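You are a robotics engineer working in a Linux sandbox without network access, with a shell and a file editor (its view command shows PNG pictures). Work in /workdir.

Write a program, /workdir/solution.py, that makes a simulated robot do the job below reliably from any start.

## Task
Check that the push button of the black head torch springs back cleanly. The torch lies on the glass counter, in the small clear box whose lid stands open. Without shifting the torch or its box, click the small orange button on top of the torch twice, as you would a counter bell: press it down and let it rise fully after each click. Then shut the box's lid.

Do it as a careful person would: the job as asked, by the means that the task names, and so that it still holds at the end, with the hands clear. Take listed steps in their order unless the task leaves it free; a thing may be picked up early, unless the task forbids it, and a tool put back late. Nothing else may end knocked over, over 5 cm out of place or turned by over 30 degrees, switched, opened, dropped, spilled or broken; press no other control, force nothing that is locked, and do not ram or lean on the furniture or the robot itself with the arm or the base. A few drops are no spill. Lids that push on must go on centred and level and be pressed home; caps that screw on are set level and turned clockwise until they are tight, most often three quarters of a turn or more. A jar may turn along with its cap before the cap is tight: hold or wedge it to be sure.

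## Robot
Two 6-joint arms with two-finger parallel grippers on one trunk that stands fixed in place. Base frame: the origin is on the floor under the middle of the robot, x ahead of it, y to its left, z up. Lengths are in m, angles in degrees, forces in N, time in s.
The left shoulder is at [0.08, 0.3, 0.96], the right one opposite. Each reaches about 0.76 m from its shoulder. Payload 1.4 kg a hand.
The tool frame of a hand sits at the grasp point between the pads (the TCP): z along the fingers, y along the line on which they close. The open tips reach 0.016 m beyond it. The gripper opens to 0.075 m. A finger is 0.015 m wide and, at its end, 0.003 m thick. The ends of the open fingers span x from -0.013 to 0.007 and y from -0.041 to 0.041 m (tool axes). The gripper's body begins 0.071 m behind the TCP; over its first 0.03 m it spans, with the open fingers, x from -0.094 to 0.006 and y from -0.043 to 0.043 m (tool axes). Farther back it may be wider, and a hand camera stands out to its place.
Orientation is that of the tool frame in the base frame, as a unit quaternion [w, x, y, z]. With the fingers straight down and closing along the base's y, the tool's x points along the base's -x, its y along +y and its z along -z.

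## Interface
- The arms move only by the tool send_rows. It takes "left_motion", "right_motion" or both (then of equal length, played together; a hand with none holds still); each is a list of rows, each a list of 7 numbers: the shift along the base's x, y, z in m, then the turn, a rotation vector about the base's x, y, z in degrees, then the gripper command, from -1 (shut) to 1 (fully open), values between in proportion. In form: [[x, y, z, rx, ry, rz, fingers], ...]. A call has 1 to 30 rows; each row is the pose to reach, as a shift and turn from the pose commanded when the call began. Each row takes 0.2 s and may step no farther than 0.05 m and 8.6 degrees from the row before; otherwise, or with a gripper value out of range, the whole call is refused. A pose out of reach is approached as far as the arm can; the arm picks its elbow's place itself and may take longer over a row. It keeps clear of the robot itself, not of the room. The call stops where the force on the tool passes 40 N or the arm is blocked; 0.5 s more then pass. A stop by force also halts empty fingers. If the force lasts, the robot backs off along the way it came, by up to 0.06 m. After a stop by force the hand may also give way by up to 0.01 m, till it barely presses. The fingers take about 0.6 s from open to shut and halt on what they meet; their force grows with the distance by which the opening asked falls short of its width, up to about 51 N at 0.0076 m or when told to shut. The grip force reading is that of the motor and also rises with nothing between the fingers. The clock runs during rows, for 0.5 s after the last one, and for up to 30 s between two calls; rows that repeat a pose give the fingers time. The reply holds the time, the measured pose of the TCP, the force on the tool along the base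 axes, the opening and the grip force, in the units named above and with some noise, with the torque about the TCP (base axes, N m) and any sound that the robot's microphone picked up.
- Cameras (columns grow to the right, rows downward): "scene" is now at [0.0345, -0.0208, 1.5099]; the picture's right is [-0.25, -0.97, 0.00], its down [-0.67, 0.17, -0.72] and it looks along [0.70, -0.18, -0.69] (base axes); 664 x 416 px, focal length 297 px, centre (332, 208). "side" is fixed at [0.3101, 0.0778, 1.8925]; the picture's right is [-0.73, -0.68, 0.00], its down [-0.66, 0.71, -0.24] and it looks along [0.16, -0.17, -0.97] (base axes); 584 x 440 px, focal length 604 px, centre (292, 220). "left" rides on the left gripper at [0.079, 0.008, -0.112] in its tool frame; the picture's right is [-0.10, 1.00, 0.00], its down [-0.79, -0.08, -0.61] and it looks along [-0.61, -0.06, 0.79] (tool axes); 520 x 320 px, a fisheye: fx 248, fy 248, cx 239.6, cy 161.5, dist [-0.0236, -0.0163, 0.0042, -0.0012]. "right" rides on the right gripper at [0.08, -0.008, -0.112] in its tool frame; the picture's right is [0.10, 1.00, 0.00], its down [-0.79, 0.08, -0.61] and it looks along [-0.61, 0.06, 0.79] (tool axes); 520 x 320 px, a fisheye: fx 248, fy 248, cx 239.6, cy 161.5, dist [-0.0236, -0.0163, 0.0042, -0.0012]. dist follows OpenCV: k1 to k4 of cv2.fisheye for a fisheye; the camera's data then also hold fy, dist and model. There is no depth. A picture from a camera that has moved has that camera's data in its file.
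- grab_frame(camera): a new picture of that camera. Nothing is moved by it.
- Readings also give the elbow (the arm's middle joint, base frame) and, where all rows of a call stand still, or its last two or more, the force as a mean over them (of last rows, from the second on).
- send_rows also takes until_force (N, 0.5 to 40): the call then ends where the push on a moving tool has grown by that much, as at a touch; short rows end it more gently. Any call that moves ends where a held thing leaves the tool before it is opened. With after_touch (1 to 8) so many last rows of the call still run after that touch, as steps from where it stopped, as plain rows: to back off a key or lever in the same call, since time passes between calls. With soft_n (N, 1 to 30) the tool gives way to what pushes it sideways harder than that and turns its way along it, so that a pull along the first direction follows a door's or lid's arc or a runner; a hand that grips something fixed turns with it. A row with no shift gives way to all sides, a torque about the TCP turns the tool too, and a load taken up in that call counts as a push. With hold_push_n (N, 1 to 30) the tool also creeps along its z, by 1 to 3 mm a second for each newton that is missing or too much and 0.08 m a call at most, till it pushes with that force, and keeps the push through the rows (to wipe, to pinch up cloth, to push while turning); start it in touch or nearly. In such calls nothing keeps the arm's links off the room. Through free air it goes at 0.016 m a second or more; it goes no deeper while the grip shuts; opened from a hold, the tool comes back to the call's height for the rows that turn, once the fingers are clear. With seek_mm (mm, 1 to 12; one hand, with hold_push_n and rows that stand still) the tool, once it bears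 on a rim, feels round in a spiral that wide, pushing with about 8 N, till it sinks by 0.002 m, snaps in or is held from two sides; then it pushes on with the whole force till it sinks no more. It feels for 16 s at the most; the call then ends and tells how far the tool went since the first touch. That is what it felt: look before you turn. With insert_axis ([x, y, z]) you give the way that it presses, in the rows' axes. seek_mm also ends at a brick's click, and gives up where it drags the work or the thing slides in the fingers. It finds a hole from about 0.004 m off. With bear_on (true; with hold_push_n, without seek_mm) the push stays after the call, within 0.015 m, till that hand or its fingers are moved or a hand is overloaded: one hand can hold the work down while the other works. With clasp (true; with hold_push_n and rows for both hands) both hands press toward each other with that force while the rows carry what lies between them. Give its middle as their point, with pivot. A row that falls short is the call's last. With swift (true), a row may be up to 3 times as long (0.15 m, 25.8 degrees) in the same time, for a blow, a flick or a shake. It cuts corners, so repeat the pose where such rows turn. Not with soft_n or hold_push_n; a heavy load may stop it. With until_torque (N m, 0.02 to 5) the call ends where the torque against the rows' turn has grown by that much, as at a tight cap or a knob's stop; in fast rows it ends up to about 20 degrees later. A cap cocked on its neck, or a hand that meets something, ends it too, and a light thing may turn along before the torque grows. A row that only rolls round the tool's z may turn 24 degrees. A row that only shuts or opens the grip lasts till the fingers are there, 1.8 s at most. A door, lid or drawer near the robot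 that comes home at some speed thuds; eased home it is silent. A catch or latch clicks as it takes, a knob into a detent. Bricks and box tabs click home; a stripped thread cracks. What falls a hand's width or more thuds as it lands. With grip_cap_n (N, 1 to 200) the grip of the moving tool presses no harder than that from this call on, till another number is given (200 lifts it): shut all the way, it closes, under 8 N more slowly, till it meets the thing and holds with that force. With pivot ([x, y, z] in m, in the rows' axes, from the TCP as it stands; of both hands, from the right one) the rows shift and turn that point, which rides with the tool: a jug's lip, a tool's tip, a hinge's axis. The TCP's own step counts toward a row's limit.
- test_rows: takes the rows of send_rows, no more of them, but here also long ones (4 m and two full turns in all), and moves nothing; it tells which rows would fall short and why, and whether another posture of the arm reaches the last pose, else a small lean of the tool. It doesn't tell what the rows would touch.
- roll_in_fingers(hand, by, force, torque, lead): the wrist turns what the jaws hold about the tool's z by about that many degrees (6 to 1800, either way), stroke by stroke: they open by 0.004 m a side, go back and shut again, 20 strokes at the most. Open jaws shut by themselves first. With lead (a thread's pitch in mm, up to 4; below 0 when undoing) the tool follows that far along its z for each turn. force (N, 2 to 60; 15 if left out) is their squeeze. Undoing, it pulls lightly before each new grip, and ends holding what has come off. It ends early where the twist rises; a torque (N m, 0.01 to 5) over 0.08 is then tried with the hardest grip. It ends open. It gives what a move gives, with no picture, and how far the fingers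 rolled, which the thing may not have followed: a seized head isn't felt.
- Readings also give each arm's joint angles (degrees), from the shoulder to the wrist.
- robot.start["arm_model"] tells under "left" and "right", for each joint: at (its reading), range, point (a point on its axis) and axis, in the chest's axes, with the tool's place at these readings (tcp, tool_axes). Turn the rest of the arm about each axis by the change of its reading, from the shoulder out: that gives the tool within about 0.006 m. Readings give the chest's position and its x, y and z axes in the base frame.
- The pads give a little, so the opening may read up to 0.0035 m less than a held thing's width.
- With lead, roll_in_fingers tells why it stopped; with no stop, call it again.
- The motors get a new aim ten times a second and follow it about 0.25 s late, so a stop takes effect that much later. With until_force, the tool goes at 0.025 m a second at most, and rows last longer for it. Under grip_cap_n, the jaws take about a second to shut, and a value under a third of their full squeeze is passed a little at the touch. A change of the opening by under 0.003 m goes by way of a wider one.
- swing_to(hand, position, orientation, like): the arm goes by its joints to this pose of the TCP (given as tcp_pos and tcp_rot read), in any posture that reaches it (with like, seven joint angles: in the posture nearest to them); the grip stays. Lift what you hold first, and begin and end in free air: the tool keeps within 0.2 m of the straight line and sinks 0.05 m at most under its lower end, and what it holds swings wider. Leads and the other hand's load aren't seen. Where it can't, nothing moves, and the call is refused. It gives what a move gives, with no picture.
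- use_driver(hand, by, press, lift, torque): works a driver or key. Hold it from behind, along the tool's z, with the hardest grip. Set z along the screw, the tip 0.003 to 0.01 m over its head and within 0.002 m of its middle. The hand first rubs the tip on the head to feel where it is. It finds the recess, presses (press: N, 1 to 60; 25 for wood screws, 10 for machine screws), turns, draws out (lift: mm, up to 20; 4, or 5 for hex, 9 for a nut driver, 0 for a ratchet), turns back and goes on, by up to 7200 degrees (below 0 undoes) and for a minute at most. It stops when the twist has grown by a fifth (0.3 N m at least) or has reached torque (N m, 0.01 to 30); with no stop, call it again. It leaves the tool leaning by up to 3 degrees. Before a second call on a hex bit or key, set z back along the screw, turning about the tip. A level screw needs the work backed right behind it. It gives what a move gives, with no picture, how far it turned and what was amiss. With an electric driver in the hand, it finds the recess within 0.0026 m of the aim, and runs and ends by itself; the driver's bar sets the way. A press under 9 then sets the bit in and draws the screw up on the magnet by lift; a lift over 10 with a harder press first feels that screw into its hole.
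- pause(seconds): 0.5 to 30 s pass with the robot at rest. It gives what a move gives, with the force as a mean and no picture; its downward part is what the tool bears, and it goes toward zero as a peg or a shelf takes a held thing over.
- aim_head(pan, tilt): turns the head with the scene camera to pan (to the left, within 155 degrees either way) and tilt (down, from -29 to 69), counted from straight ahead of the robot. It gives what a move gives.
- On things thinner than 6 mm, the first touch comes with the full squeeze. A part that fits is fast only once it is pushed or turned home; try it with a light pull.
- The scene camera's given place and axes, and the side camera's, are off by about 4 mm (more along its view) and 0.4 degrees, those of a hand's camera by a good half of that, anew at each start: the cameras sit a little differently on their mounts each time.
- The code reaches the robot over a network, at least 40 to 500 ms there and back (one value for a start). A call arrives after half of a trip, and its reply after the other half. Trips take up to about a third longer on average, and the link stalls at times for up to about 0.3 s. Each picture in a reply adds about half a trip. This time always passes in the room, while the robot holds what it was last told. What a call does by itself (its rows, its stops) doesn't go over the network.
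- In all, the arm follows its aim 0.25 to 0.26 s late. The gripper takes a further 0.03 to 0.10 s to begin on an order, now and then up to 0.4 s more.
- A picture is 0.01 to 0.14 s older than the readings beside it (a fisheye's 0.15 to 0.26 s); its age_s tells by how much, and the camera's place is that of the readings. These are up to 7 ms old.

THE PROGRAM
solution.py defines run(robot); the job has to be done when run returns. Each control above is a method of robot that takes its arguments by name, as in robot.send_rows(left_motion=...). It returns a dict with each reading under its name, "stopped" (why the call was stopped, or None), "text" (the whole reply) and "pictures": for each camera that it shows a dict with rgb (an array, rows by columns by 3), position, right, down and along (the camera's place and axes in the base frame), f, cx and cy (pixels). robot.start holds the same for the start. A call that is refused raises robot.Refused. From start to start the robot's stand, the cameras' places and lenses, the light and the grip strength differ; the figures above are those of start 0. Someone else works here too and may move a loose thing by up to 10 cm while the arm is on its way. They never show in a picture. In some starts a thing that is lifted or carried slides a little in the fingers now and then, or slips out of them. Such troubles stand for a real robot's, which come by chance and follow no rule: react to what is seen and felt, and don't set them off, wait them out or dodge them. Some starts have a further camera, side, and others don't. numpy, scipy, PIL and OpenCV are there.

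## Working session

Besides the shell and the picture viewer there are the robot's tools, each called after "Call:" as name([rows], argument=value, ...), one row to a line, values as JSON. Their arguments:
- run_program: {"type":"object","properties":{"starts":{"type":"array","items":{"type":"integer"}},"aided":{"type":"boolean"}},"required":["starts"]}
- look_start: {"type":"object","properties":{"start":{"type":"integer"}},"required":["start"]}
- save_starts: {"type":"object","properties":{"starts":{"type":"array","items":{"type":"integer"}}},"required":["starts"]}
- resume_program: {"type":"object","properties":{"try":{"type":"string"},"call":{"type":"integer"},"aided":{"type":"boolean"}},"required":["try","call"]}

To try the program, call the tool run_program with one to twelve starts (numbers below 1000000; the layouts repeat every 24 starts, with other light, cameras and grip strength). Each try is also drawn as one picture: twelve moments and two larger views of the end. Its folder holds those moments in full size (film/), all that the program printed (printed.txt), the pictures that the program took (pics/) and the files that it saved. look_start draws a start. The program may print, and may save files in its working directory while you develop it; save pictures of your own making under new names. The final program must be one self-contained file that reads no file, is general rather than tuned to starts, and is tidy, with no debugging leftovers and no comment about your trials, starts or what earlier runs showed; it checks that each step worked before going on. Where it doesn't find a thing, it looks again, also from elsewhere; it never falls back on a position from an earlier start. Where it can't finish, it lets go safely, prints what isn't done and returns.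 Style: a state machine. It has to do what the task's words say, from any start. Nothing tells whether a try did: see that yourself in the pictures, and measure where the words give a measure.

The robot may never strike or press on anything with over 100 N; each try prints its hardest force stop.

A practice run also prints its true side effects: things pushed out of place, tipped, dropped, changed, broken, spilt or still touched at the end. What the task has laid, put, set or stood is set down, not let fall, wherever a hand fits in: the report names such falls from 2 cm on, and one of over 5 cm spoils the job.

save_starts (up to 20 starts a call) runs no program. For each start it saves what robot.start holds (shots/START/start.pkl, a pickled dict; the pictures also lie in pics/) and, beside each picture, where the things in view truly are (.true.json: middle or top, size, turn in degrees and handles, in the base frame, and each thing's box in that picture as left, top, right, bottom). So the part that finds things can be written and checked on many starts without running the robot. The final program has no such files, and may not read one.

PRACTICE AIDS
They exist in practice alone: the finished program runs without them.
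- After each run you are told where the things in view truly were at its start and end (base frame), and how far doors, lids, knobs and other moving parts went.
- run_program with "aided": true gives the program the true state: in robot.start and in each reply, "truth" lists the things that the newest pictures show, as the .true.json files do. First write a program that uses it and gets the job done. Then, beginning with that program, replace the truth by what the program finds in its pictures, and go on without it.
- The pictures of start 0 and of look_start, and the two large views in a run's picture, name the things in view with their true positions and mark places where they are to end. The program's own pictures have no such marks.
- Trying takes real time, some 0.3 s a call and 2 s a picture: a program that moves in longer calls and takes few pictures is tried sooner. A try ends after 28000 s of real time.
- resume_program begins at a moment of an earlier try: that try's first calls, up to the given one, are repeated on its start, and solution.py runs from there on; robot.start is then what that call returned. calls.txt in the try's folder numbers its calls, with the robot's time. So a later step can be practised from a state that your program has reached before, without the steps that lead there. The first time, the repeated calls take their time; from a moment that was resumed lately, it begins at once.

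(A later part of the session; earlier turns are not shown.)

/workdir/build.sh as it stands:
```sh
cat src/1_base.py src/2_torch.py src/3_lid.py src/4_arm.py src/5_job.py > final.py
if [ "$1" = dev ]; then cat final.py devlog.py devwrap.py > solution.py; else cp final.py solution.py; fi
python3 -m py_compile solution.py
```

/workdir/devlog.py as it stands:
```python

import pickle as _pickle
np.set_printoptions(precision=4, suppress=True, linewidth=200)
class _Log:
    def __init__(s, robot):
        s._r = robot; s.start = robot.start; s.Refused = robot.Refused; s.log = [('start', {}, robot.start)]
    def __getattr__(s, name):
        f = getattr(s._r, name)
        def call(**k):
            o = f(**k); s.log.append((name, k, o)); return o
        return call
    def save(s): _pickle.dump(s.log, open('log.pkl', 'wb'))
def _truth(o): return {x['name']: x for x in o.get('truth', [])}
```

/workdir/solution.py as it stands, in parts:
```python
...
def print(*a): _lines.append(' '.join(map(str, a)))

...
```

Call:
run_program(starts=[26,27,28,29,33,37,40], aided=true)

```text
start 26: the program ran to its end; ended at 106 s after 58 calls; force stops 0; side effects: none; picture: runs/031_start26/film.png
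truly, at the start (base frame, m): torch box lid middle [0.545, -0.049, 0.993], turned to 105.0 degrees (shut 0.0, open 105.0); head torch middle [0.544, 0.02, 0.923], turned -90.0 degrees; clear torch box middle [0.545, 0.02, 0.923], turned -90.0 degrees; silver middle frame middle [0.646, 0.212, 0.903], turned -2.0 degrees; phone battery middle [0.692, -0.171, 0.907], turned -36.0 degrees; white foam sheet middle [0.685, -0.195, 0.766], turned -90.0 degrees; grey back cover middle [0.651, 0.037, 0.901], turned -179.0 degrees; red work mat top [0.713, -0.273, 0.903], turned -90.0 degrees; opened phone middle [0.699, -0.161, 0.908], turned -36.0 degrees; plum 6.5 inch screen guard middle [0.7, -0.364, 0.9], turned -77.0 degrees; white foam sheet middle [0.712, 0.26, 0.766], turned -90.0 degrees
truly, at the end (base frame, m): torch button middle [0.538, 0.02, 0.939], slid to -0.0 (shut 0.0, open 0.002); torch box lid middle [0.545, 0.022, 0.953], turned to -0.0 degrees (shut 0.0, open 105.0); head torch middle [0.544, 0.02, 0.923], turned -90.0 degrees; clear torch box middle [0.545, 0.02, 0.923], turned -90.0 degrees; silver middle frame middle [0.646, 0.212, 0.903], turned -2.0 degrees; phone battery middle [0.692, -0.171, 0.907], turned -36.0 degrees; grey back cover middle [0.651, 0.037, 0.901], turned -179.0 degrees; opened phone middle [0.699, -0.161, 0.908], turned -36.0 degrees; red work mat top [0.713, -0.273, 0.903], turned -90.0 degrees; plum 6.5 inch screen guard middle [0.7, -0.364, 0.9], turned -77.0 degrees
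truly, parts that move: torch box lid turns from 0 (shut) to 105 (open) degrees: 105 at the start, -0 to 105 on the way, -0 at the end; tweezers leg turns from 0 (shut) to 3 (open) degrees: 3 at the start, 3 to 3 on the way, 3 at the end; swivel cap turns from 0 (shut) to 360 (open) degrees: 0 at the start, 0 to 0 on the way, 0 at the end; torch button slides from 0 (shut) to 2 (open) mm: -0 at the start, -0 to 1.5 on the way, -0 at the end
Fake approach [-69.  51.   0.] 10
The torch is not where it was seen before.
Fake reach_lid [ 11. -52.   0.] -5
reach_lid: the box is no longer seen in its place
Done: the button was clicked twice and the lid is shut.

start 27: the program ran to its end; ended at 103 s after 59 calls; force stops 0; side effects: none; picture: runs/031_start27/film.png
truly, at the start (base frame, m): torch box lid middle [0.545, -0.099, 0.993], turned to 105.0 degrees (shut 0.0, open 105.0); head torch middle [0.544, -0.03, 0.923], turned -90.0 degrees; clear torch box middle [0.545, -0.03, 0.923], turned -90.0 degrees; silver middle frame middle [0.646, 0.162, 0.903], turned -2.0 degrees; phone battery middle [0.692, -0.221, 0.907], turned -36.0 degrees; white foam sheet middle [0.685, -0.245, 0.766], turned -90.0 degrees; opened phone middle [0.699, -0.211, 0.908], turned -36.0 degrees; red work mat top [0.713, -0.323, 0.903], turned -90.0 degrees; grey back cover middle [0.651, -0.013, 0.901], turned -179.0 degrees; white foam sheet middle [0.712, 0.21, 0.766], turned -90.0 degrees; plum 6.5 inch screen guard middle [0.7, -0.414, 0.9], turned -77.0 degrees
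truly, at the end (base frame, m): torch button middle [0.538, -0.03, 0.939], slid to -0.0 (shut 0.0, open 0.002); torch box lid middle [0.545, -0.028, 0.953], turned to -0.0 degrees (shut 0.0, open 105.0); head torch middle [0.544, -0.03, 0.923], turned -90.0 degrees; clear torch box middle [0.545, -0.03, 0.923], turned -90.0 degrees; silver middle frame middle [0.646, 0.162, 0.903], turned -2.0 degrees; phone battery middle [0.692, -0.221, 0.907], turned -36.0 degrees; opened phone middle [0.699, -0.211, 0.908], turned -36.0 degrees; red work mat top [0.713, -0.323, 0.903], turned -90.0 degrees; grey back cover middle [0.651, -0.013, 0.901], turned -179.0 degrees
truly, parts that move: torch box lid turns from 0 (shut) to 105 (open) degrees: 105 at the start, -0 to 105 on the way, -0 at the end; tweezers leg turns from 0 (shut) to 3 (open) degrees: 3 at the start, 3 to 3 on the way, 3 at the end; swivel cap turns from 0 (shut) to 360 (open) degrees: 0 at the start, 0 to 0 on the way, 0 at the end; torch button slides from 0 (shut) to 2 (open) mm: -0 at the start, -0 to 1.5 on the way, -0 at the end
Fake approach [ -9. -52.   0.] -9
The torch is not where it was seen before.
Fake reach_lid [-15.  65.   0.] -5
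reach_lid: the box is no longer seen in its place
Done: the button was clicked twice and the lid is shut.

start 28: the program ran to its end; ended at 119 s after 67 calls; force stops 0; side effects: none; picture: runs/031_start28/film.png
truly, at the start (base frame, m): torch box lid middle [0.595, -0.049, 0.993], turned to 105.0 degrees (shut 0.0, open 105.0); silver middle frame middle [0.696, 0.212, 0.903], turned -2.0 degrees; head torch middle [0.594, 0.02, 0.923], turned -90.0 degrees; clear torch box middle [0.595, 0.02, 0.923], turned -90.0 degrees
truly, at the end (base frame, m): torch button middle [0.587, 0.02, 0.939], slid to -0.0 (shut 0.0, open 0.002); torch box lid middle [0.595, 0.022, 0.953], turned to -0.0 degrees (shut 0.0, open 105.0); head torch middle [0.594, 0.02, 0.923], turned -90.0 degrees; clear torch box middle [0.595, 0.02, 0.923], turned -90.0 degrees; silver middle frame middle [0.696, 0.212, 0.903], turned -2.0 degrees
truly, parts that move: torch box lid turns from 0 (shut) to 105 (open) degrees: 105 at the start, -0 to 105 on the way, -0 at the end; tweezers leg turns from 0 (shut) to 3 (open) degrees: 3 at the start, 3 to 3 on the way, 3 at the end; swivel cap turns from 0 (shut) to 360 (open) degrees: 0 at the start, 0 to 0 on the way, 0 at the end; torch button slides from 0 (shut) to 2 (open) mm: -0 at the start, -0 to 1.5 on the way, -0 at the end
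Fake approach [-17.  56.   0.] -5
The torch is not where it was seen before.
Fake reach_lid [-70.  34.   0.] -10
reach_lid: the box is no longer seen in its place
Done: the button was clicked twice and the lid is shut.

start 29: the program ran to its end; ended at 120 s after 57 calls; force stops 0; side effects: none; picture: runs/031_start29/film.png
truly, at the start (base frame, m): torch box lid middle [0.545, -0.049, 0.993], turned to 105.0 degrees (shut 0.0, open 105.0); head torch middle [0.544, 0.02, 0.923], turned -90.0 degrees; clear torch box middle [0.545, 0.02, 0.923], turned -90.0 degrees; silver middle frame middle [0.646, 0.212, 0.903], turned -2.0 degrees; phone battery middle [0.692, -0.171, 0.907], turned -36.0 degrees; white foam sheet middle [0.685, -0.195, 0.766], turned -90.0 degrees; grey back cover middle [0.651, 0.037, 0.901], turned -179.0 degrees; red work mat top [0.713, -0.273, 0.903], turned -90.0 degrees; opened phone middle [0.699, -0.161, 0.908], turned -36.0 degrees; plum 6.5 inch screen guard middle [0.7, -0.364, 0.9], turned -77.0 degrees; white foam sheet middle [0.712, 0.26, 0.766], turned -90.0 degrees
truly, at the end (base frame, m): torch button middle [0.538, 0.02, 0.939], slid to -0.0 (shut 0.0, open 0.002); torch box lid middle [0.545, 0.022, 0.953], turned to -0.0 degrees (shut 0.0, open 105.0); head torch middle [0.544, 0.02, 0.923], turned -90.0 degrees; clear torch box middle [0.545, 0.02, 0.923], turned -90.0 degrees; silver middle frame middle [0.646, 0.212, 0.903], turned -2.0 degrees; phone battery middle [0.692, -0.171, 0.907], turned -36.0 degrees; grey back cover middle [0.651, 0.037, 0.901], turned -179.0 degrees; opened phone middle [0.699, -0.161, 0.908], turned -36.0 degrees; red work mat top [0.713, -0.273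, 0.903], turned -90.0 degrees; plum 6.5 inch screen guard middle [0.7, -0.364, 0.9], turned -77.0 degrees
truly, parts that move: torch box lid turns from 0 (shut) to 105 (open) degrees: 105 at the start, -0 to 105 on the way, -0 at the end; tweezers leg turns from 0 (shut) to 3 (open) degrees: 3 at the start, 3 to 3 on the way, 3 at the end; swivel cap turns from 0 (shut) to 360 (open) degrees: 0 at the start, 0 to 0 on the way, 0 at the end; torch button slides from 0 (shut) to 2 (open) mm: -0 at the start, -0 to 1.5 on the way, -0 at the end
Fake approach [ 11. -53.   0.] 7
The torch is not where it was seen before.
Fake reach_lid [ 9. 80.  0.] -10
reach_lid: the box is no longer seen in its place
Done: the button was clicked twice and the lid is shut.

start 33: the program ran to its end; ended at 130 s after 57 calls; force stops 0; side effects: none; picture: runs/031_start33/film.png
truly, at the start (base frame, m): torch box lid middle [0.495, 0.001, 0.993], turned to 105.0 degrees (shut 0.0, open 105.0); head torch middle [0.494, 0.07, 0.923], turned -90.0 degrees; clear torch box middle [0.495, 0.07, 0.923], turned -90.0 degrees; silver middle frame middle [0.596, 0.262, 0.903], turned -2.0 degrees; grey back cover middle [0.601, 0.087, 0.901], turned -179.0 degrees; red peel tab middle [0.707, 0.222, 0.909], turned -161.0 degrees; gold-edged phone case middle [0.715, 0.376, 0.905], turned -25.0 degrees; old screen middle [0.661, -0.415, 0.901], turned -91.0 degrees; white foam sheet middle [0.662, 0.31, 0.766], turned -90.0 degrees; black phone middle [0.729, 0.246, 0.904], turned -99.0 degrees
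truly, at the end (base frame, m): torch button middle [0.488, 0.07, 0.939], slid to -0.0 (shut 0.0, open 0.002); torch box lid middle [0.495, 0.072, 0.953], turned to -0.0 degrees (shut 0.0, open 105.0); head torch middle [0.494, 0.07, 0.923], turned -90.0 degrees; clear torch box middle [0.495, 0.07, 0.923], turned -90.0 degrees; silver middle frame middle [0.596, 0.262, 0.903], turned -2.0 degrees; grey back cover middle [0.601, 0.087, 0.901], turned -179.0 degrees; red peel tab middle [0.707, 0.222, 0.909], turned -161.0 degrees; gold-edged phone case middle [0.715, 0.376, 0.905], turned -25.0 degrees; old screen middle [0.661, -0.415, 0.901], turned -91.0 degrees; white foam sheet middle [0.662, 0.31, 0.766], turned -90.0 degrees; black phone middle [0.729, 0.246, 0.904], turned -99.0 degrees; white glue tube middle [0.67, -0.411, 0.914], turned -78.0 degrees
truly, parts that move: torch box lid turns from 0 (shut) to 105 (open) degrees: 105 at the start, -0 to 105 on the way, -0 at the end; tweezers leg turns from 0 (shut) to 3 (open) degrees: 3 at the start, 3 to 3 on the way, 3 at the end; swivel cap turns from 0 (shut) to 360 (open) degrees: 0 at the start, 0 to 0 on the way, 0 at the end; torch button slides from 0 (shut) to 2 (open) mm: -0 at the start, -0 to 1.5 on the way, -0 at the end
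Fake approach [-14.  65.   0.] -8
The torch is not where it was seen before.
Fake reach_lid [-84.  29.   0.] -13
reach_lid: the box is no longer seen in its place
Done: the button was clicked twice and the lid is shut.

start 37: the program ran to its end; ended at 126 s after 58 calls; force stops 0; side effects: none; picture: runs/031_start37/film.png
truly, at the start (base frame, m): torch box lid middle [0.495, -0.049, 0.993], turned to 105.0 degrees (shut 0.0, open 105.0); silver middle frame middle [0.596, 0.212, 0.903], turned -2.0 degrees; head torch middle [0.494, 0.02, 0.923], turned -90.0 degrees; clear torch box middle [0.495, 0.02, 0.923], turned -90.0 degrees; grey back cover middle [0.601, 0.037, 0.901], turned -179.0 degrees; gold-edged phone case middle [0.715, 0.326, 0.905], turned -25.0 degrees; red peel tab middle [0.707, 0.172, 0.909], turned -161.0 degrees; white foam sheet middle [0.662, 0.26, 0.766], turned -90.0 degrees; old screen middle [0.661, -0.465, 0.901], turned -91.0 degrees; plum 6.5 inch screen guard middle [0.65, -0.364, 0.9], turned -77.0 degrees
truly, at the end (base frame, m): torch button middle [0.488, 0.02, 0.939], slid to -0.0 (shut 0.0, open 0.002); torch box lid middle [0.495, 0.022, 0.953], turned to -0.0 degrees (shut 0.0, open 105.0); silver middle frame middle [0.596, 0.212, 0.903], turned -2.0 degrees; head torch middle [0.494, 0.02, 0.923], turned -90.0 degrees; clear torch box middle [0.495, 0.02, 0.923], turned -90.0 degrees; grey back cover middle [0.601, 0.037, 0.901], turned -179.0 degrees; gold-edged phone case middle [0.715, 0.326, 0.905], turned -25.0 degrees; red peel tab middle [0.707, 0.172, 0.909], turned -161.0 degrees; white foam sheet middle [0.662, 0.26, 0.766], turned -90.0 degrees; old screen middle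 [0.661, -0.465, 0.901], turned -91.0 degrees; plum 6.5 inch screen guard middle [0.65, -0.364, 0.9], turned -77.0 degrees
truly, parts that move: torch box lid turns from 0 (shut) to 105 (open) degrees: 105 at the start, -0 to 105 on the way, -0 at the end; tweezers leg turns from 0 (shut) to 3 (open) degrees: 3 at the start, 3 to 3 on the way, 3 at the end; swivel cap turns from 0 (shut) to 360 (open) degrees: 0 at the start, 0 to 0 on the way, 0 at the end; torch button slides from 0 (shut) to 2 (open) mm: -0 at the start, -0 to 1.5 on the way, -0 at the end
Fake approach [52. 68.  0.] 5
approach: the left hand's camera does not show the torch
Fake reach_lid [ 49. -74.   0.] -6
reach_lid: the right hand's camera does not show the torch
Done: the button was clicked twice and the lid is shut.

start 40: the program ran to its end; ended at 116 s after 57 calls; force stops 0; side effects: none; picture: runs/031_start40/film.png
truly, at the start (base frame, m): torch box lid middle [0.495, -0.099, 0.993], turned to 105.0 degrees (shut 0.0, open 105.0); silver middle frame middle [0.596, 0.162, 0.903], turned -2.0 degrees; plum 6.5 inch screen guard middle [0.65, -0.414, 0.9], turned -77.0 degrees; old screen middle [0.661, -0.515, 0.901], turned -91.0 degrees
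truly, at the end (base frame, m): torch button middle [0.488, -0.03, 0.939], slid to -0.0 (shut 0.0, open 0.002); torch box lid middle [0.495, -0.028, 0.953], turned to -0.0 degrees (shut 0.0, open 105.0); silver middle frame middle [0.596, 0.162, 0.903], turned -2.0 degrees; plum 6.5 inch screen guard middle [0.65, -0.414, 0.9], turned -77.0 degrees; old screen middle [0.661, -0.515, 0.901], turned -91.0 degrees
truly, parts that move: torch box lid turns from 0 (shut) to 105 (open) degrees: 105 at the start, -0 to 105 on the way, -0 at the end; tweezers leg turns from 0 (shut) to 3 (open) degrees: 3 at the start, 3 to 3 on the way, 3 at the end; swivel cap turns from 0 (shut) to 360 (open) degrees: 0 at the start, 0 to 0 on the way, 0 at the end; torch button slides from 0 (shut) to 2 (open) mm: -0 at the start, -0 to 1.5 on the way, -0 at the end
Fake approach [-14. -79.   0.] 10
The torch is not where it was seen before.
Fake reach_lid [-63.  65.   0.] -3
reach_lid: the box is no longer seen in its place
Done: the button was clicked twice and the lid is shut.
```

```bash
cd /workdir && sh build.sh && wc -l solution.py && cat solution.py | sed -n 1,330p
```

```text
759 solution.py
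"""Click the head torch's button twice, then shut the lid of its box.

The left hand finds the torch with its own camera, lines its shut fingertips up
over the button and presses straight down. The right hand then pushes the lid
along its arc until the catch takes.
"""
from dataclasses import dataclass

import cv2
import numpy as np
from scipy.ndimage import gaussian_filter, map_coordinates, maximum_filter, minimum_filter
from scipy.optimize import least_squares
from scipy.spatial.transform import Rotation

UP = np.array([0.0, 0.0, 1.0])
COUNTER_HEIGHT = 0.90           # first guess only; the hand camera measures it

# Torch frame: origin on top of the button, x along the barrel to the lamp.
BUTTON_HEIGHT = 0.041           # over the counter
BUTTON_RADIUS = 0.00385
BUTTON_TRAVEL = 0.0015
BARREL_Z = -0.0181
TORCH_NOD = 1.2                 # degrees by which it rests lamp down
RIM_CENTRE = np.array([0.007, 0.0, 0.005])
RIM_HALF_SIZE = np.array([0.049, 0.048])
HINGE = np.array([0.007, -0.049, 0.005])
LID_OPEN = 105                  # degrees
LID_DEPTH = 0.014

# Tool frame: the shut fingers end in a chisel edge along x.
TIP = np.array([0.0, 0.0, 0.016])
TIP_HALF_THICKNESS = 0.0018
FINGER_OUTLINE = np.array([(0.0065, side * y, z) for side in (-1, 1)    # with a margin
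                           for y, z in ((0.0035, 0.0185), (0.0085, -0.012), (0.024, -0.05))])
SCREW_HOLES = np.array([(0.0062, 0.0006 + y, -0.082) for y in (-0.0191, 0, 0.0191)])


class Trouble(Exception):
    """A step cannot be finished."""


# ---------------------------------------------------------------- geometry

def turn(axis, degrees):
    return Rotation.from_euler(axis, degrees, degrees=True).as_matrix()


def from_rotvec(degrees):
    return Rotation.from_rotvec(degrees, degrees=True).as_matrix()


def to_rotvec(matrix):
    return Rotation.from_matrix(matrix).as_rotvec(degrees=True)


def bearing(vector):
    return float(np.degrees(np.arctan2(vector[1], vector[0])))


def hand_axes(heading, lean, roll):
    """Tool axes with the fingers leaning from straight down toward heading."""
    return turn("z", heading) @ turn("y", 180 - lean) @ turn("z", roll)


class View:
    """One picture with its camera model."""

    def __init__(self, picture):
        self.rgb = np.asarray(picture["rgb"], np.float32)
        self.position = np.array(picture["position"], float)
        self.axes = np.array([picture[k] for k in ("right", "down", "along")], float)
        self.focal = np.array([picture["f"], picture.get("fy", picture["f"])])
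        self.centre = np.array([picture["cx"], picture["cy"]])
        self.fisheye = picture.get("dist") if picture.get("model") == "fisheye" else None
        self.grey = gaussian_filter(self.rgb.mean(axis=2), 0.6)
        self.warmth = gaussian_filter(self.rgb[..., 0] - self.rgb[..., 2], 0.6)
        self.hidden = np.zeros(self.grey.shape, np.uint8)

    def _stretch(self, angle):
        return 1 + sum(k * angle ** (2 * i + 2) for i, k in enumerate(self.fisheye))

    def project(self, points):
        local = (np.asarray(points) - self.position) @ self.axes.T
        across, depth = local[..., :2], local[..., 2:]
        if self.fisheye is None:
            return self.centre + self.focal * across / np.maximum(depth, 1e-6)
        radius = np.maximum(np.linalg.norm(across, axis=-1, keepdims=True), 1e-9)
        angle = np.arctan2(radius, depth)
        return self.centre + self.focal * across / radius * angle * self._stretch(angle)

    def ray(self, pixel):
        across = (np.asarray(pixel, float) - self.centre) / self.focal
        radius = max(np.linalg.norm(across), 1e-9)
        angle = np.arctan(radius)
        if self.fisheye is not None:
            for _ in range(8):
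                angle = radius / self._stretch(angle)
        return np.append(across / radius * np.sin(angle), np.cos(angle)) @ self.axes

    def shows(self, pixels):
        height, width = self.grey.shape
        inside = np.all((pixels > 2) & (pixels < (width - 3, height - 3)), axis=-1)
        return inside & (sample(self.hidden, pixels, order=0) == 0)


def sample(image, pixels, order=1):
    return map_coordinates(image, [pixels[..., 1], pixels[..., 0]], order=order, mode="nearest")


def centroid(image, pixel, radius):
    """The middle of the bright spot at this pixel."""
    offsets = np.mgrid[-12:13, -12:13].reshape(2, -1).T
    offsets = offsets[np.linalg.norm(offsets, axis=1) <= radius]
    for _ in range(3):
        values = sample(image, pixel + offsets)
        weights = np.clip(values - 0.4 * values.max(), 1e-9, None)
        pixel = pixel + weights @ offsets / weights.sum()
    return pixel


def find_edges(image, pixels, normals, reach):
    """Offset along each normal to the nearest strong rise, and its steepness."""
    offsets = np.arange(-reach - 1, reach + 1.01, 0.25)
    lines = pixels[:, None] + offsets[None, :, None] * normals[:, None]
    sideways = (normals[:, ::-1] * (-1, 1))[:, None]
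    values = np.mean([sample(image, lines + k * sideways) for k in (-0.7, 0, 0.7)], axis=0)
    slopes, offsets = (values[:, 8:] - values[:, :-8]) / 2, offsets[4:-4]
    best = np.argmax(slopes * np.exp(-0.5 * (offsets / reach) ** 2), axis=1)
    peaks = slopes[np.arange(len(pixels)), best]
    weights = np.clip(slopes - 0.6 * peaks[:, None], 0, None)
    weights *= np.abs(offsets[None] - offsets[best, None]) < 1.3
    found = (weights * offsets).sum(axis=1) / np.maximum(weights.sum(axis=1), 1e-9)
    return found, peaks * ((best > 0) & (best < len(offsets) - 1))


def robust(errors, scale):
    return np.sign(errors) * scale * np.sqrt(np.log1p((errors / scale) ** 2))


# ---------------------------------------------------------------- seeing the torch

def torch_parts():
    """The torch as convex point clouds: back plate, barrel, lamp, button."""
    angles = np.linspace(0, 2 * np.pi, 48, endpoint=False)
    cos, sin, one = np.cos(angles), np.sin(angles), np.ones(48)

    def rings(*sections):
        return np.vstack([np.c_[x * one, r * cos, BARREL_Z + r * sin] for x, r in sections])

    steps, rounding = (-1, -0.4, 0.4, 1), 0.0037
    outward = np.array([(x, y, z) for x in steps for y in steps for z in steps])
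    outward /= np.linalg.norm(outward, axis=1, keepdims=True)
    core = np.array([0.006, 0.025, 0.0189]) - rounding
    plate = (-0.01895, 0, BARREL_Z) + np.sign(outward) * core + outward * rounding
    barrel = rings((-0.0129, 0.0145), (0.0133, 0.0145))
    lamp = rings((0.0133, 0.0145), (0.0293, 0.0185), (0.0379, 0.0183))
    button = np.vstack([np.c_[BUTTON_RADIUS * cos, BUTTON_RADIUS * sin, z * one]
                        for z in (0, -0.003)])
    return [part @ turn("y", TORCH_NOD).T for part in (plate, barrel, lamp, button)]


TORCH_PARTS = torch_parts()


@dataclass
class Pose:
    """Where a thing is seen, and how well its model matches the picture."""
    origin: np.ndarray
    axes: np.ndarray
    match: float = 0.0

    def place(self, points):
        return np.asarray(points) @ self.axes.T + self.origin

    def varied(self, change):
        """Turned by change[:3] degrees and shifted by change[3:] millimetres."""
        return Pose(self.origin + change[3:] * 1e-3, from_rotvec(change[:3]) @ self.axes)

    @property
    def yaw(self):
        return bearing(self.axes[:, 0])


def behind_rim(view, pose, points):
    """Which of these torch-frame points the box's rim may cover in this picture."""
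    rays = (view.position - pose.origin) @ pose.axes - points
    crossings = points + rays * (RIM_CENTRE[2] - points[:, 2:]) / rays[:, 2:]
    return np.abs((np.abs(crossings - RIM_CENTRE)[:, :2] - RIM_HALF_SIZE).max(axis=1)) < 0.005


def torch_outline(view, pose):
    """Model points on the torch's outline, their normals, and which are the button's."""
    hulls = []
    for part in TORCH_PARTS:
        pixels = view.project(pose.place(part))
        order = cv2.convexHull(pixels.astype(np.float32), returnPoints=False).ravel()
        corners = pixels[order]
        sides = np.roll(corners, -1, axis=0) - corners
        lengths = np.maximum(np.linalg.norm(sides, axis=1), 1e-9)
        hulls.append((part[order], corners, lengths, sides[:, ::-1] * (1, -1) / lengths[:, None]))
    pieces = []
    for index, (points, _, lengths, normals) in enumerate(hulls):
        is_button = index == len(hulls) - 1
        run = np.append(0, np.cumsum(lengths))
        marks = np.linspace(0, run[-1], 40 if is_button else 90, endpoint=False)
        side = np.searchsorted(run, marks, side="right") - 1
        share = ((marks - run[side]) / lengths[side])[:, None]
        spots = points[side] * (1 - share) + np.roll(points, -1, axis=0)[side] * share
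        pixels = view.project(pose.place(spots))
        keep = view.shows(pixels) & ~behind_rim(view, pose, spots)
        if is_button:
            keep &= spots[:, 2] > -0.002
        else:
            for other, (_, corners, _, walls) in enumerate(hulls):
                if other != index:
                    keep &= ((pixels[:, None] - corners) * walls).sum(axis=2).max(axis=1) > 1
        pieces.append((spots[keep], normals[side][keep], np.full(keep.sum(), is_button)))
    return [np.concatenate(column) for column in zip(*pieces)]


def torch_edges(view, pose, reach):
    """The outline, with the edge pixels found near it and their weights."""
    points, normals, on_button = torch_outline(view, pose)
    pixels = view.project(pose.place(points))
    body = find_edges(view.grey, pixels, normals, reach)
    button = find_edges(-view.warmth, pixels, normals, min(reach, 3))
    offsets, steepness = np.where(on_button, button, body)
    weights = np.clip((steepness - 2) / 6, 0, 1)
    return points, normals, on_button, pixels + offsets[:, None] * normals, weights


def fit_torch(view, guess):
    """Pull the model's outline onto the picture's edges."""
    size = view.focal[0] * 0.05 / np.linalg.norm(guess.origin - view.position)
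    # The head camera is well calibrated but far; a hand camera is near but askew.
    slack = np.array([5, 5, 20, 50, 50, 30] if view.fisheye is not None else [0.1, 0.1, 20, 50, 50, 1])
    change = np.zeros(6)
    for reach in np.maximum(size * np.array([0.08, 0.05, 0.035, 0.02, 0.02]), 1.5):
        points, normals, on_button, found, weights = torch_edges(view, guess.varied(change), reach)
        if len(points) < 60:
            return Pose(guess.origin, guess.axes)
        if reach > 0.03 * size:
            weights = weights * (points[:, 2] > BARREL_Z - 0.006)   # the box's rim crosses lower down

        def errors(trial):
            return ((view.project(guess.varied(trial).place(points)) - found) * normals).sum(axis=1)

        change = least_squares(
            lambda trial: np.append(weights * robust(errors(trial), reach / 5), 0.5 * trial / slack),
            change, method="lm").x
    pose = guess.varied(change)
    pose.match = float(np.mean(((np.abs(errors(change)) < 0.6) & (weights > 0.3))[~on_button]))
    return pose


def orange_spots(view):
    """Places on the buttons' level at which a small orange spot has a dark surround."""
    red, green, blue = np.moveaxis(view.rgb, 2, 0)
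    orange = gaussian_filter(np.clip(np.minimum(red - green, 3 * (green - blue) + 10), 0, None), 1.0)
    peaks = (orange == maximum_filter(orange, 9)) & (orange > 12) & (view.hidden == 0)
    circle = np.array([(np.cos(a), np.sin(a)) for a in np.arange(24) * np.pi / 12])
    spots = []
    for pixel in np.argwhere(peaks)[:, ::-1]:
        ray = view.ray(pixel)
        distance = (COUNTER_HEIGHT + BUTTON_HEIGHT - view.position[2]) / min(ray[2], -1e-6)
        if not 0.08 < distance < 1.2:
            continue
        radius = view.focal[0] * BUTTON_RADIUS / distance
        ring = pixel + circle * (2 * radius + 1.5)
        peak = orange[pixel[1], pixel[0]]
        if np.percentile(sample(orange, ring), 80) > 0.35 * peak:
            continue
        ray = view.ray(centroid(orange, pixel, 2 * radius + 1))
        darkness = np.percentile(sample(view.grey, ring), 40)
        spots.append((peak / (darkness + 10), view.position + ray * distance))
    return [place for _, place in sorted(spots, key=lambda spot: -spot[0])[:4]]


def outline_contrast(view, pose):
    """How much brighter the picture is just outside the outline than inside."""
    points, normals, on_button = torch_outline(view, pose)
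    if len(points) < 60:
        return -1.0
    pixels = view.project(pose.place(points))[~on_button]
    step = normals[~on_button] * view.focal[0] * 0.004 / np.linalg.norm(pose.origin - view.position)
    outside, inside = sample(view.grey, pixels + step), sample(view.grey, pixels - step)
    return float(np.mean((outside - inside) / (outside + inside + 10)))


def find_torch(view, expected=None):
    """The torch's pose in this picture, or None."""
    if expected is not None:
        pose = fit_torch(view, expected)
        if pose.match > 0.8:
            return pose
    fits = [] if expected is None else [pose]
    scales = (0.93, 1.0, 1.07) if view.fisheye is not None else (1.0,)
    for spot in orange_spots(view):
        guesses = [Pose(view.position + (spot - view.position) * scale, turn("z", yaw))
                   for yaw in range(0, 360, 10) for scale in scales]
        guesses.sort(key=lambda guess: -outline_contrast(view, guess))
        fits += [fit_torch(view, guess) for guess in guesses[:3]]
        if max(fit.match for fit in fits) > 0.8:
            break
    best = max(fits, key=lambda fit: fit.match, default=None)
    least = 0.65 if view.fisheye is not None else 0.5
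    return best if best is not None and best.match > least else None


def button_has_risen(view, pose):
    """Whether the button is seen standing as far out of the torch as it does at rest."""
    points, normals, on_button, found, weights = torch_edges(view, pose, 2.5)
    raised, sunk = (view.project(pose.place(points - UP * depth)) for depth in (0, BUTTON_TRAVEL))
    stroke, seen = (((pixels - raised) * normals).sum(axis=1) for pixels in (sunk, found))
    weights = weights * on_button * stroke
    return abs(weights @ seen) < 0.6 * (weights @ stroke)


# ---------------------------------------------------------------- seeing the lid

def on_lid(angle, points):
    """Torch-frame places of lid points given as (along the hinge, out from it, above the rim)."""
    return HINGE + np.asarray(points) @ turn("x", angle).T


def lid_angle(view, torch):
    """How far the lid stands open, by the red card on it; None if no such card lies over the box."""
    corners = np.array([(-0.026, 0.007), (0.039, 0.007), (0.039, 0.093), (-0.026, 0.093)])
    ends = np.roll(corners, -1, axis=0)
    border = np.linspace(corners, ends, 14)[1:-1]
```

```bash
cd /workdir && sed -n 330,760p solution.py; python3 -m pyflakes solution.py 2>&1 | head
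```

```text
    border = np.linspace(corners, ends, 14)[1:-1]
    outward = (ends - corners)[:, ::-1] * (1, -1)
    outward /= np.linalg.norm(outward, axis=1, keepdims=True)

    def contrast(angle):
        inside, outside = (
            sample(view.warmth, view.project(torch.place(on_lid(angle, np.insert(
                border + outward * step, 2, LID_DEPTH, axis=2))))) for step in (-0.004, 0.004))
        return np.mean(inside - outside)

    angle = max(range(0, 62, 2), key=contrast)
    return angle if contrast(angle) > 25 else None


# ---------------------------------------------------------------- the arms

JOINTS = [0, 1, 3, 4, 5, 6]     # the third of the seven listed joints is a dummy
SWIVEL, SHOULDER, ELBOW, WRIST_PITCH, WRIST_YAW, WRIST_ROLL = range(6)
JOINT_STIFFNESS = np.array([80.0, 80.0, 80.0, 18.0, 18.0, 18.0])    # N m / rad
SHOULDER_FRICTION = 0.7         # degrees by which the aim must lead for it to move
OVER_LID = 0.135                # height over the button at which a hand clears the open lid


class Arm:
    """One arm: its kinematics, its latest readings and its moves."""

    def __init__(self, robot, side):
        model = robot.start["arm_model"][side]
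        chest = np.array(robot.start["chest position"])
        self.robot, self.side, self.reading = robot, side, robot.start
        self.model_joints = np.array(model["at"])[JOINTS]
        self.limits = np.array(model["range"])[JOINTS]
        self.pivots = np.array(model["point"])[JOINTS] + chest
        self.hinges = np.array(model["axis"])[JOINTS]
        self.hinges /= np.linalg.norm(self.hinges, axis=1, keepdims=True)
        self.model_tool = Pose(np.array(model["tcp"]) + chest, np.array(model["tool_axes"]).T)
        self.camera = View(robot.start["pictures"][side])
        self.camera_axes = self.camera.axes @ self.tool.axes
        self.camera_place = (self.camera.position - self.tool.origin) @ self.tool.axes
        self.camera_shift = np.zeros(3)
        self.calibrated = False
        self.pictures = [self.camera.grey]
        self.aim = self.joints
        self.home = None
        self.clicks = 0             # clicks heard while this arm was at work

    @property
    def joints(self):
        return np.array(self.reading[self.side + "_joint angles"])[JOINTS]

    @property
    def tool(self):
        w, x, y, z = self.reading[self.side + "_tcp_rot"]
        return Pose(np.array(self.reading[self.side + "_tcp_pos"]),
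                    Rotation.from_quat([x, y, z, w]).as_matrix())

    @property
    def tip(self):
        return self.tool.place(TIP)

    def forward(self, joints):
        """The tool's pose at these joint angles, and the Jacobian of its tip (per radian)."""
        link, pivots, hinges = Pose(np.zeros(3), np.eye(3)), [], []
        for pivot, hinge, angle in zip(self.pivots, self.hinges, joints - self.model_joints):
            pivots.append(link.place(pivot))
            hinges.append(link.axes @ hinge)
            swing = from_rotvec(hinge * angle)
            link = Pose(link.place(pivot - swing @ pivot), link.axes @ swing)
        tool = Pose(link.place(self.model_tool.origin), link.axes @ self.model_tool.axes)
        return tool, np.hstack([np.cross(hinges, tool.place(TIP) - pivots), hinges]).T

    def inverse(self, tip, axes):
        """The joint angles that bring the fingertips nearest to this pose."""
        joints = self.model_joints.copy()
        weight = np.array([1, 1, 1, 0.2, 0.2, 0.2])
        for _ in range(40):
            tool, jacobian = self.forward(joints)
            error = np.append(tip - tool.place(TIP), np.radians(to_rotvec(axes @ tool.axes.T))) * weight
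            if np.linalg.norm(error) < 1e-5:
                break
            jacobian = jacobian * weight[:, None]
            step = jacobian.T @ np.linalg.solve(jacobian @ jacobian.T + 1e-5 * np.eye(6), error)
            joints += np.degrees(step) * min(1, 0.3 / np.abs(step).max())
        return joints

    def reaches(self, tip, axes):
        """Whether this fingertip pose leaves the joints room to spare."""
        joints = self.inverse(tip, axes)
        return (np.linalg.norm(self.forward(joints)[0].place(TIP) - tip) < 1e-3 and joints[ELBOW] > 35
                and np.all((joints > self.limits[:, 0] + 4) & (joints < self.limits[:, 1] - 4)))

    def note(self, reading):
        self.reading = reading
        self.clicks += "click" in str(reading.get("heard"))

    def follow(self, path, pace=0.025, rest=2):
        """Lead the joints through these aims, at pace metres a row, with the fingers shut."""
        aims = [self.aim]
        for aim in path:
            before, after = self.forward(aims[-1])[0], self.forward(aim)[0]
            rows = np.ceil(max(np.linalg.norm(after.origin - before.origin) / pace,
                               np.linalg.norm(to_rotvec(after.axes @ before.axes.T)) / 6,
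                               np.abs(aim - aims[-1]).max() / 6, 1))
            aims += list(np.linspace(aims[-1], aim, int(rows) + 1)[1:])
        aims += [aims[-1]] * rest
        for first in range(1, len(aims), 30):
            start, batch = self.forward(self.aim)[0], aims[first:first + 30]
            rows = [[*(pose.origin - start.origin).tolist(),
                     *to_rotvec(pose.axes @ start.axes.T).tolist(), -1.0]
                    for pose, _ in map(self.forward, batch)]
            self.note(self.robot.send_rows(**{self.side + "_motion": rows}))
            self.aim = batch[-1]
            lag = np.linalg.norm(self.forward(self.aim)[0].place(TIP) - self.tip)
            if self.reading["stopped"] or lag > 0.06:
                self.aim = self.joints
                raise Trouble(f"the {self.side} hand was held up: {self.reading['stopped'] or 'it lags'}")

    def wait(self, seconds):
        self.note(self.robot.pause(seconds=seconds))

    def posture(self, tips, choices):
        """Hand axes that reach all these places, for the first (heading, least lean) that can."""
        for heading, least_lean in choices:
            for lean in range(least_lean, 66, 3):
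                axes = hand_axes(heading, lean, -90 if self.side == "left" else 90)
                if all(self.reaches(tip, axes) for tip in tips):
                    return axes
        raise Trouble(f"the box is out of the {self.side} hand's reach")

    def go(self, tips, axes, pace=0.025, rest=2):
        """Lead the fingertips through these places."""
        self.follow([self.inverse(tip, axes) for tip in tips], pace, rest)

    def sinking(self):
        """Metres by which the fingertips sink for a radian of each joint."""
        return -self.forward(self.joints)[1][2]

    def shoulder_aim(self, height):
        """An aim that raises the fingertips by this much from the shoulder alone."""
        aim = self.aim.copy()
        aim[SHOULDER] = (self.joints[SHOULDER] - np.degrees(height / self.sinking()[SHOULDER])
                         - np.sign(height) * SHOULDER_FRICTION)
        return aim

    def rise(self, level):
        """Lift the fingertips to this height, if they are lower."""
        if self.tip[2] < level - 0.01:
            self.follow([self.shoulder_aim(level - self.tip[2])])

    def leave_rest(self):
        """Lift the hand straight up over the counter's level, the first time it is needed."""
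        if self.home is None:
            heights = np.arange(0, COUNTER_HEIGHT + 0.1 - self.tip[2], 0.03)
            self.go([self.tip + UP * height for height in heights], self.tool.axes, pace=0.035)
            self.home = self.aim

    def withdraw(self):
        """Lift the hand over the open lid's height and take it back to the robot's side."""
        if self.home is not None and not np.allclose(self.aim, self.home):
            self.rise(COUNTER_HEIGHT + BUTTON_HEIGHT + OVER_LID)
            self.follow([self.home], pace=0.035)

    def creep(self, offset):
        """Shift the fingertips finely from the wrist, feeding it until friction lets it go."""
        wrist = [WRIST_PITCH, WRIST_YAW]
        goal = self.tip + offset
        for _ in range(4):
            levers = np.radians(self.forward(self.joints)[1][:2, wrist])
            wanted = np.linalg.solve(levers, (goal - self.tip)[:2])
            due = np.abs(wanted) * np.linalg.norm(levers, axis=0) > 0.0006
            if not due.any():
                break
            aim = self.aim.copy()
            aim[wrist] += due * np.sign(wanted) * np.maximum(np.abs(wanted), 0.25)
            self.follow([aim], pace=0.005, rest=1)

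    def look(self):
        """A new picture of the hand camera once it is at rest, with the fingers masked out."""
        self.wait(0.5)
        view = View(self.robot.grab_frame(camera=self.side)["pictures"][self.side])
        self.pictures.append(view.grey)
        fingers = self.camera_view(FINGER_OUTLINE, self.camera_shift)
        cv2.fillConvexPoly(view.hidden, cv2.convexHull(fingers.round().astype(np.int32)), 1)
        view.hidden[int(fingers[:, 1].max()):] = 1
        return view

    def camera_view(self, points, shift):
        """Pixels of tool-frame points in this hand's camera, shifted on its mount."""
        local = (points - self.camera_place - shift) @ self.camera_axes.T
        return self.camera.project(self.camera.position + local @ self.camera.axes)

    def calibrate(self):
        """Find how the camera sits on its mount from the gripper's screw holes."""
        y, x = np.mgrid[-4:5, -6:7]
        blend = gaussian_filter(np.mean(self.pictures, axis=0), (0.5, 1.0))
        surround = minimum_filter(blend, footprint=np.abs(np.hypot(x / 5.5, y / 3.5) - 1) < 0.15)
        dents = np.clip(surround - blend, 0, None)
        shifts = np.mgrid[-10:10:0.5, -8:8:0.4, -10:10:0.4].reshape(3, -1, 1).transpose(1, 2, 0) * 1e-3
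        trials = self.camera_view(SCREW_HOLES, shifts)
        nearest = trials[np.sqrt(sample(dents, trials, order=0)).sum(axis=1).argmax()]
        holes = np.array([centroid(dents, pixel, 3) for pixel in nearest])
        fit = least_squares(lambda shift: (self.camera_view(SCREW_HOLES, shift * 1e-3) - holes).ravel(),
                            np.zeros(3), method="lm")
        if sample(dents, holes).min() > 1 and np.abs(fit.fun).max() < 2:
            self.camera_shift, self.calibrated = fit.x * 1e-3, True

    def tool_in(self, view):
        """The tool's pose where this picture's camera places it."""
        axes = view.axes.T @ self.camera_axes
        return Pose(view.position - axes @ (self.camera_place + self.camera_shift), axes)


# ---------------------------------------------------------------- the job

CLICKS = 2
HOVER_LEAST, HOVER, HOVER_MOST = 0.007, 0.013, 0.02     # gaps at which the tips are lined up
PRESS_FIRST, PRESS_MOST = 2.8, 5.0                      # N
# A leaning wrist gives under load, so it leads; else the tips would shove the torch along.
PRESS_SHARES = np.array([1, 1, 1, 2.1, 2.1, 1])
PRESS_PULL_BACK = 0.0007        # by which that draws the tips back before they land
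RISE_TIME = 8.0                 # seconds for which the button is left alone after a press
PUSH_RADIUS = 0.07              # how far out from the hinge the lid is pushed
HEAD_AIMS = ((0, 48), (-25, 42), (25, 42), (0, 60))     # pan, tilt
MOST_SETBACKS = 8


class Job:
    """The state machine: each state is a method that returns the next one, or None at the end."""

    def __init__(self, robot):
        self.robot = robot
        self.left, self.right = Arm(robot, "left"), Arm(robot, "right")
        self.camera = "scene"       # the overview camera that last showed the torch
        self.overview = None        # the torch as that camera places it
        self.torch = None           # the torch as the working arm's readings place it
        self.sighting = None        # the torch as that arm's camera places it
        self.edge = None            # the fingertips' lower edge in the torch's frame
        self.press_force = PRESS_FIRST
        self.clicks = 0             # clicks after which the button was seen to rise
        self.lid_shut = False
        self.setbacks = 0

    def run(self):
        state = self.survey
        while state is not None:
            try:
                state = state()
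            except (Trouble, self.robot.Refused) as trouble:
                print(f"{state.__name__}: {trouble}")
                self.setbacks += 1
                state = self.survey if self.setbacks < MOST_SETBACKS else None
        self.finish()

    def finish(self):
        """Take the hands clear and tell what is left undone."""
        for arm in (self.left, self.right):
            try:
                arm.withdraw()
            except (Trouble, self.robot.Refused) as trouble:
                print(f"Not done: the {arm.side} hand is not clear ({trouble}).")
        if self.clicks != CLICKS:
            print(f"Not done: the button was clicked {self.clicks} times, not {CLICKS}.")
        if not self.lid_shut:
            print("Not done: the lid is not shut.")
        elif self.clicks == CLICKS:
            print("Done: the button was clicked twice and the lid is shut.")

    def setback(self, reason, state):
        """Count a step that did not work, and go on with this state."""
        self.setbacks += 1
        print(reason)
        return state if self.setbacks < MOST_SETBACKS else None

    def overview_picture(self):
        return View(self.robot.grab_frame(camera=self.camera)["pictures"][self.camera])

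    def overview_pictures(self):
        """Pictures of the counter from one outlook after another."""
        yield self.overview_picture()
        self.camera = "scene"
        for pan, tilt in HEAD_AIMS:
            self.robot.aim_head(pan=pan, tilt=tilt)
            yield self.overview_picture()
        if "side" in self.robot.start["pictures"]:
            self.camera = "side"
            yield self.overview_picture()

    def sight(self, arm):
        """Measure with its own camera where a hand stands over the torch."""
        view = arm.look()
        if not arm.calibrated:
            arm.calibrate()
        self.sighting = find_torch(view, self.sighting)
        if self.sighting is None:
            raise Trouble(f"the {arm.side} hand's camera does not show the torch")
        tool = arm.tool_in(view)
        lower = -np.sign(tool.axes[2, 1]) * np.array([0, TIP_HALF_THICKNESS, 0])
        self.edge = (tool.place(TIP + lower) - self.sighting.origin) @ self.sighting.axes
        level = turn("z", self.sighting.yaw)
        self.torch = Pose(arm.tip - level @ self.edge, level)
        return view

    def survey(self):
        """With the hands out of the way, find the torch on the counter."""
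        self.left.withdraw()
        self.right.withdraw()
        self.overview = next(filter(None, map(find_torch, self.overview_pictures())), None)
        if self.overview is None:
            raise Trouble("no camera shows the torch")
        self.torch, self.sighting = self.overview, None
        return self.approach if self.clicks < CLICKS else self.reach_lid

    def pressing_axes(self, tip):
        """Hand axes that keep the camera clear of the lid, and the fingers of the back plate."""
        outward = bearing((tip - self.left.pivots[SWIVEL]) @ self.torch.axes)
        return self.left.posture([tip], [(self.torch.yaw + np.clip(outward, -50, -30), 20)])

    def approach(self):
        """Bring the left hand down over the button in stages, looking after each."""
        arm = self.left
        arm.leave_rest()
        for height, leeway in ((OVER_LID - 0.01, 0.04), (0.06, 0.02), (0.025, 0.012)):
            tip = self.torch.place(UP * height)
            arm.go([tip], self.pressing_axes(tip), pace=0.025 if height > 0.05 else 0.012)
            self.sight(arm)
            if np.linalg.norm(self.edge[:2]) > leeway:
                arm.rise(self.torch.origin[2] + OVER_LID)
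                return self.setback("The torch is not where it was seen before.", self.approach)
        if not arm.calibrated:
            raise Trouble("the left hand's camera does not show where it sits on the gripper")
        return self.line_up

    def line_up(self):
        """Centre the fingertips a little over the button."""
        arm = self.left
        for _ in range(12):
            if arm.clicks > self.clicks:
                return self.release
            if np.linalg.norm(self.edge[:2]) > 0.015:
                raise Trouble("the torch has moved")
            ahead = turn("z", bearing(arm.tool.axes[:, 2]))[:, 0]
            miss = self.torch.axes @ self.edge - ahead * PRESS_PULL_BACK
            if not HOVER_LEAST < self.edge[2] < HOVER_MOST:
                arm.follow([arm.shoulder_aim(HOVER - self.edge[2])], pace=0.008)
            elif np.linalg.norm(miss[:2]) > 0.0012:
                arm.creep(-miss)
            else:
                return self.press
            self.sight(arm)
        raise Trouble("the fingertips do not settle over the button")

    def press(self):
        """Lower the hand from the shoulder, press with a few newtons and lift it smartly."""
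        arm = self.left
        touch, lifted = arm.joints, arm.joints
        touch[SHOULDER] = arm.shoulder_aim(-self.edge[2] - 0.001)[SHOULDER]
        lifted[SHOULDER] = arm.shoulder_aim(HOVER_MOST + 0.001 - self.edge[2])[SHOULDER]
        pressed = touch + np.degrees(arm.sinking() * self.press_force * PRESS_SHARES / JOINT_STIFFNESS)
        arm.follow([touch, pressed], pace=0.008, rest=1)
        arm.follow([lifted], pace=0.045)
        return self.release

    def release(self):
        """Leave the button alone until it is seen fully up; only then does its click count."""
        arm = self.left
        for _ in range(3):
            arm.wait(RISE_TIME)
            view = self.sight(arm)
            if self.edge[2] > HOVER_LEAST and button_has_risen(view, self.sighting):
                break
            arm.follow([arm.shoulder_aim(0.01)], pace=0.045)
        else:
            raise Trouble("the button is not seen to rise")
        if arm.clicks == self.clicks:
            self.press_force = min(self.press_force + 1, PRESS_MOST)
            return self.setback("The button did not click.", self.line_up)
        self.clicks = arm.clicks
        return self.line_up if self.clicks < CLICKS else self.survey

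    def lid_path(self, angles, above):
        return [self.torch.place(on_lid(angle, (0, PUSH_RADIUS, above))) for angle in angles]

    def behind_lid(self):
        return self.torch.place((HINGE[0], -0.14, OVER_LID))

    def pushing_axes(self):
        """Hand axes that lean away from the open lid, so that only the fingertips touch it."""
        tips = [self.torch.place(UP * OVER_LID), self.behind_lid(), *self.lid_path((LID_OPEN, 50, 0), 0)]
        choices = ((45, 50), (35, 56), (25, 62), (58, 47))
        return self.right.posture(tips, [(self.torch.yaw + heading, lean) for heading, lean in choices])

    def reach_lid(self):
        """Sight the torch from the right hand, and make sure from behind the lid that it is still there."""
        arm, axes = self.right, self.pushing_axes()
        arm.leave_rest()
        arm.go([self.behind_lid() + UP * 0.01, self.torch.place(UP * (OVER_LID + 0.01))], axes)
        self.sight(arm)
        arm.go([self.behind_lid()], axes)
        now = find_torch(self.overview_picture(), self.overview)
        if now is None or np.linalg.norm(now.origin - self.overview.origin) > 0.008:
            raise Trouble("the box is no longer seen in its place")
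        return self.push_lid

    def push_lid(self):
        """Lead the lid along its arc, then ease it down until its catch clicks."""
        arm, axes = self.right, self.pushing_axes()
        arm.go([self.behind_lid(), *self.lid_path([LID_OPEN], LID_DEPTH + 0.03)], axes, pace=0.02, rest=0)
        arc = self.lid_path(np.linspace(LID_OPEN, 14, 14), LID_DEPTH)
        arm.go(self.lid_path([LID_OPEN], LID_DEPTH + 0.015) + arc, axes, pace=0.009, rest=1)
        shut = self.lid_path([0], LID_DEPTH)[0]
        for height in np.arange(0.012, -0.031, -0.005):
            if arm.clicks:
                break
            arm.go([shut + UP * height], axes, pace=0.003, rest=1)
        arm.withdraw()
        return self.check_lid

    def check_lid(self):
        """The catch must have clicked, and the lid's card must be seen lying level."""
        angle = lid_angle(self.overview_picture(), self.overview)
        if angle is None:
            raise Trouble("the lid is not seen over the box")
        if angle > 8 or not self.right.clicks:
            return self.setback("The lid has not latched.", self.push_lid)
        self.lid_shut = True
        return None


def run(robot):
    Job(robot).run()
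python3.13: No module named pyflakes
```

```bash
cd /workdir && python3 - <<'E'
import ast,re,collections
src=open('solution.py').read()
t=ast.parse(src)
names=set()
for n in ast.walk(t):
    if isinstance(n,(ast.FunctionDef,ast.ClassDef)): names.add(n.name)
    elif isinstance(n,ast.Name) and isinstance(n.ctx,ast.Store): names.add(n.id)
    elif isinstance(n,ast.Attribute) and isinstance(n.ctx,ast.Store): names.add(n.attr)
    elif isinstance(n,ast.alias): names.add(n.asname or n.name)
print([n for n in sorted(names) if len(re.findall(r'\b'+re.escape(n)+r'\b',src))<2])
print(max(len(l) for l in src.splitlines()), re.findall(r'open\(|truth|pickle|imwrite',src))
E
md5sum solution.py final.py
```

```text
['WRIST_ROLL']
108 []
44a9b521a816b505f30fd59e175e55da  solution.py
44a9b521a816b505f30fd59e175e55da  final.py
```

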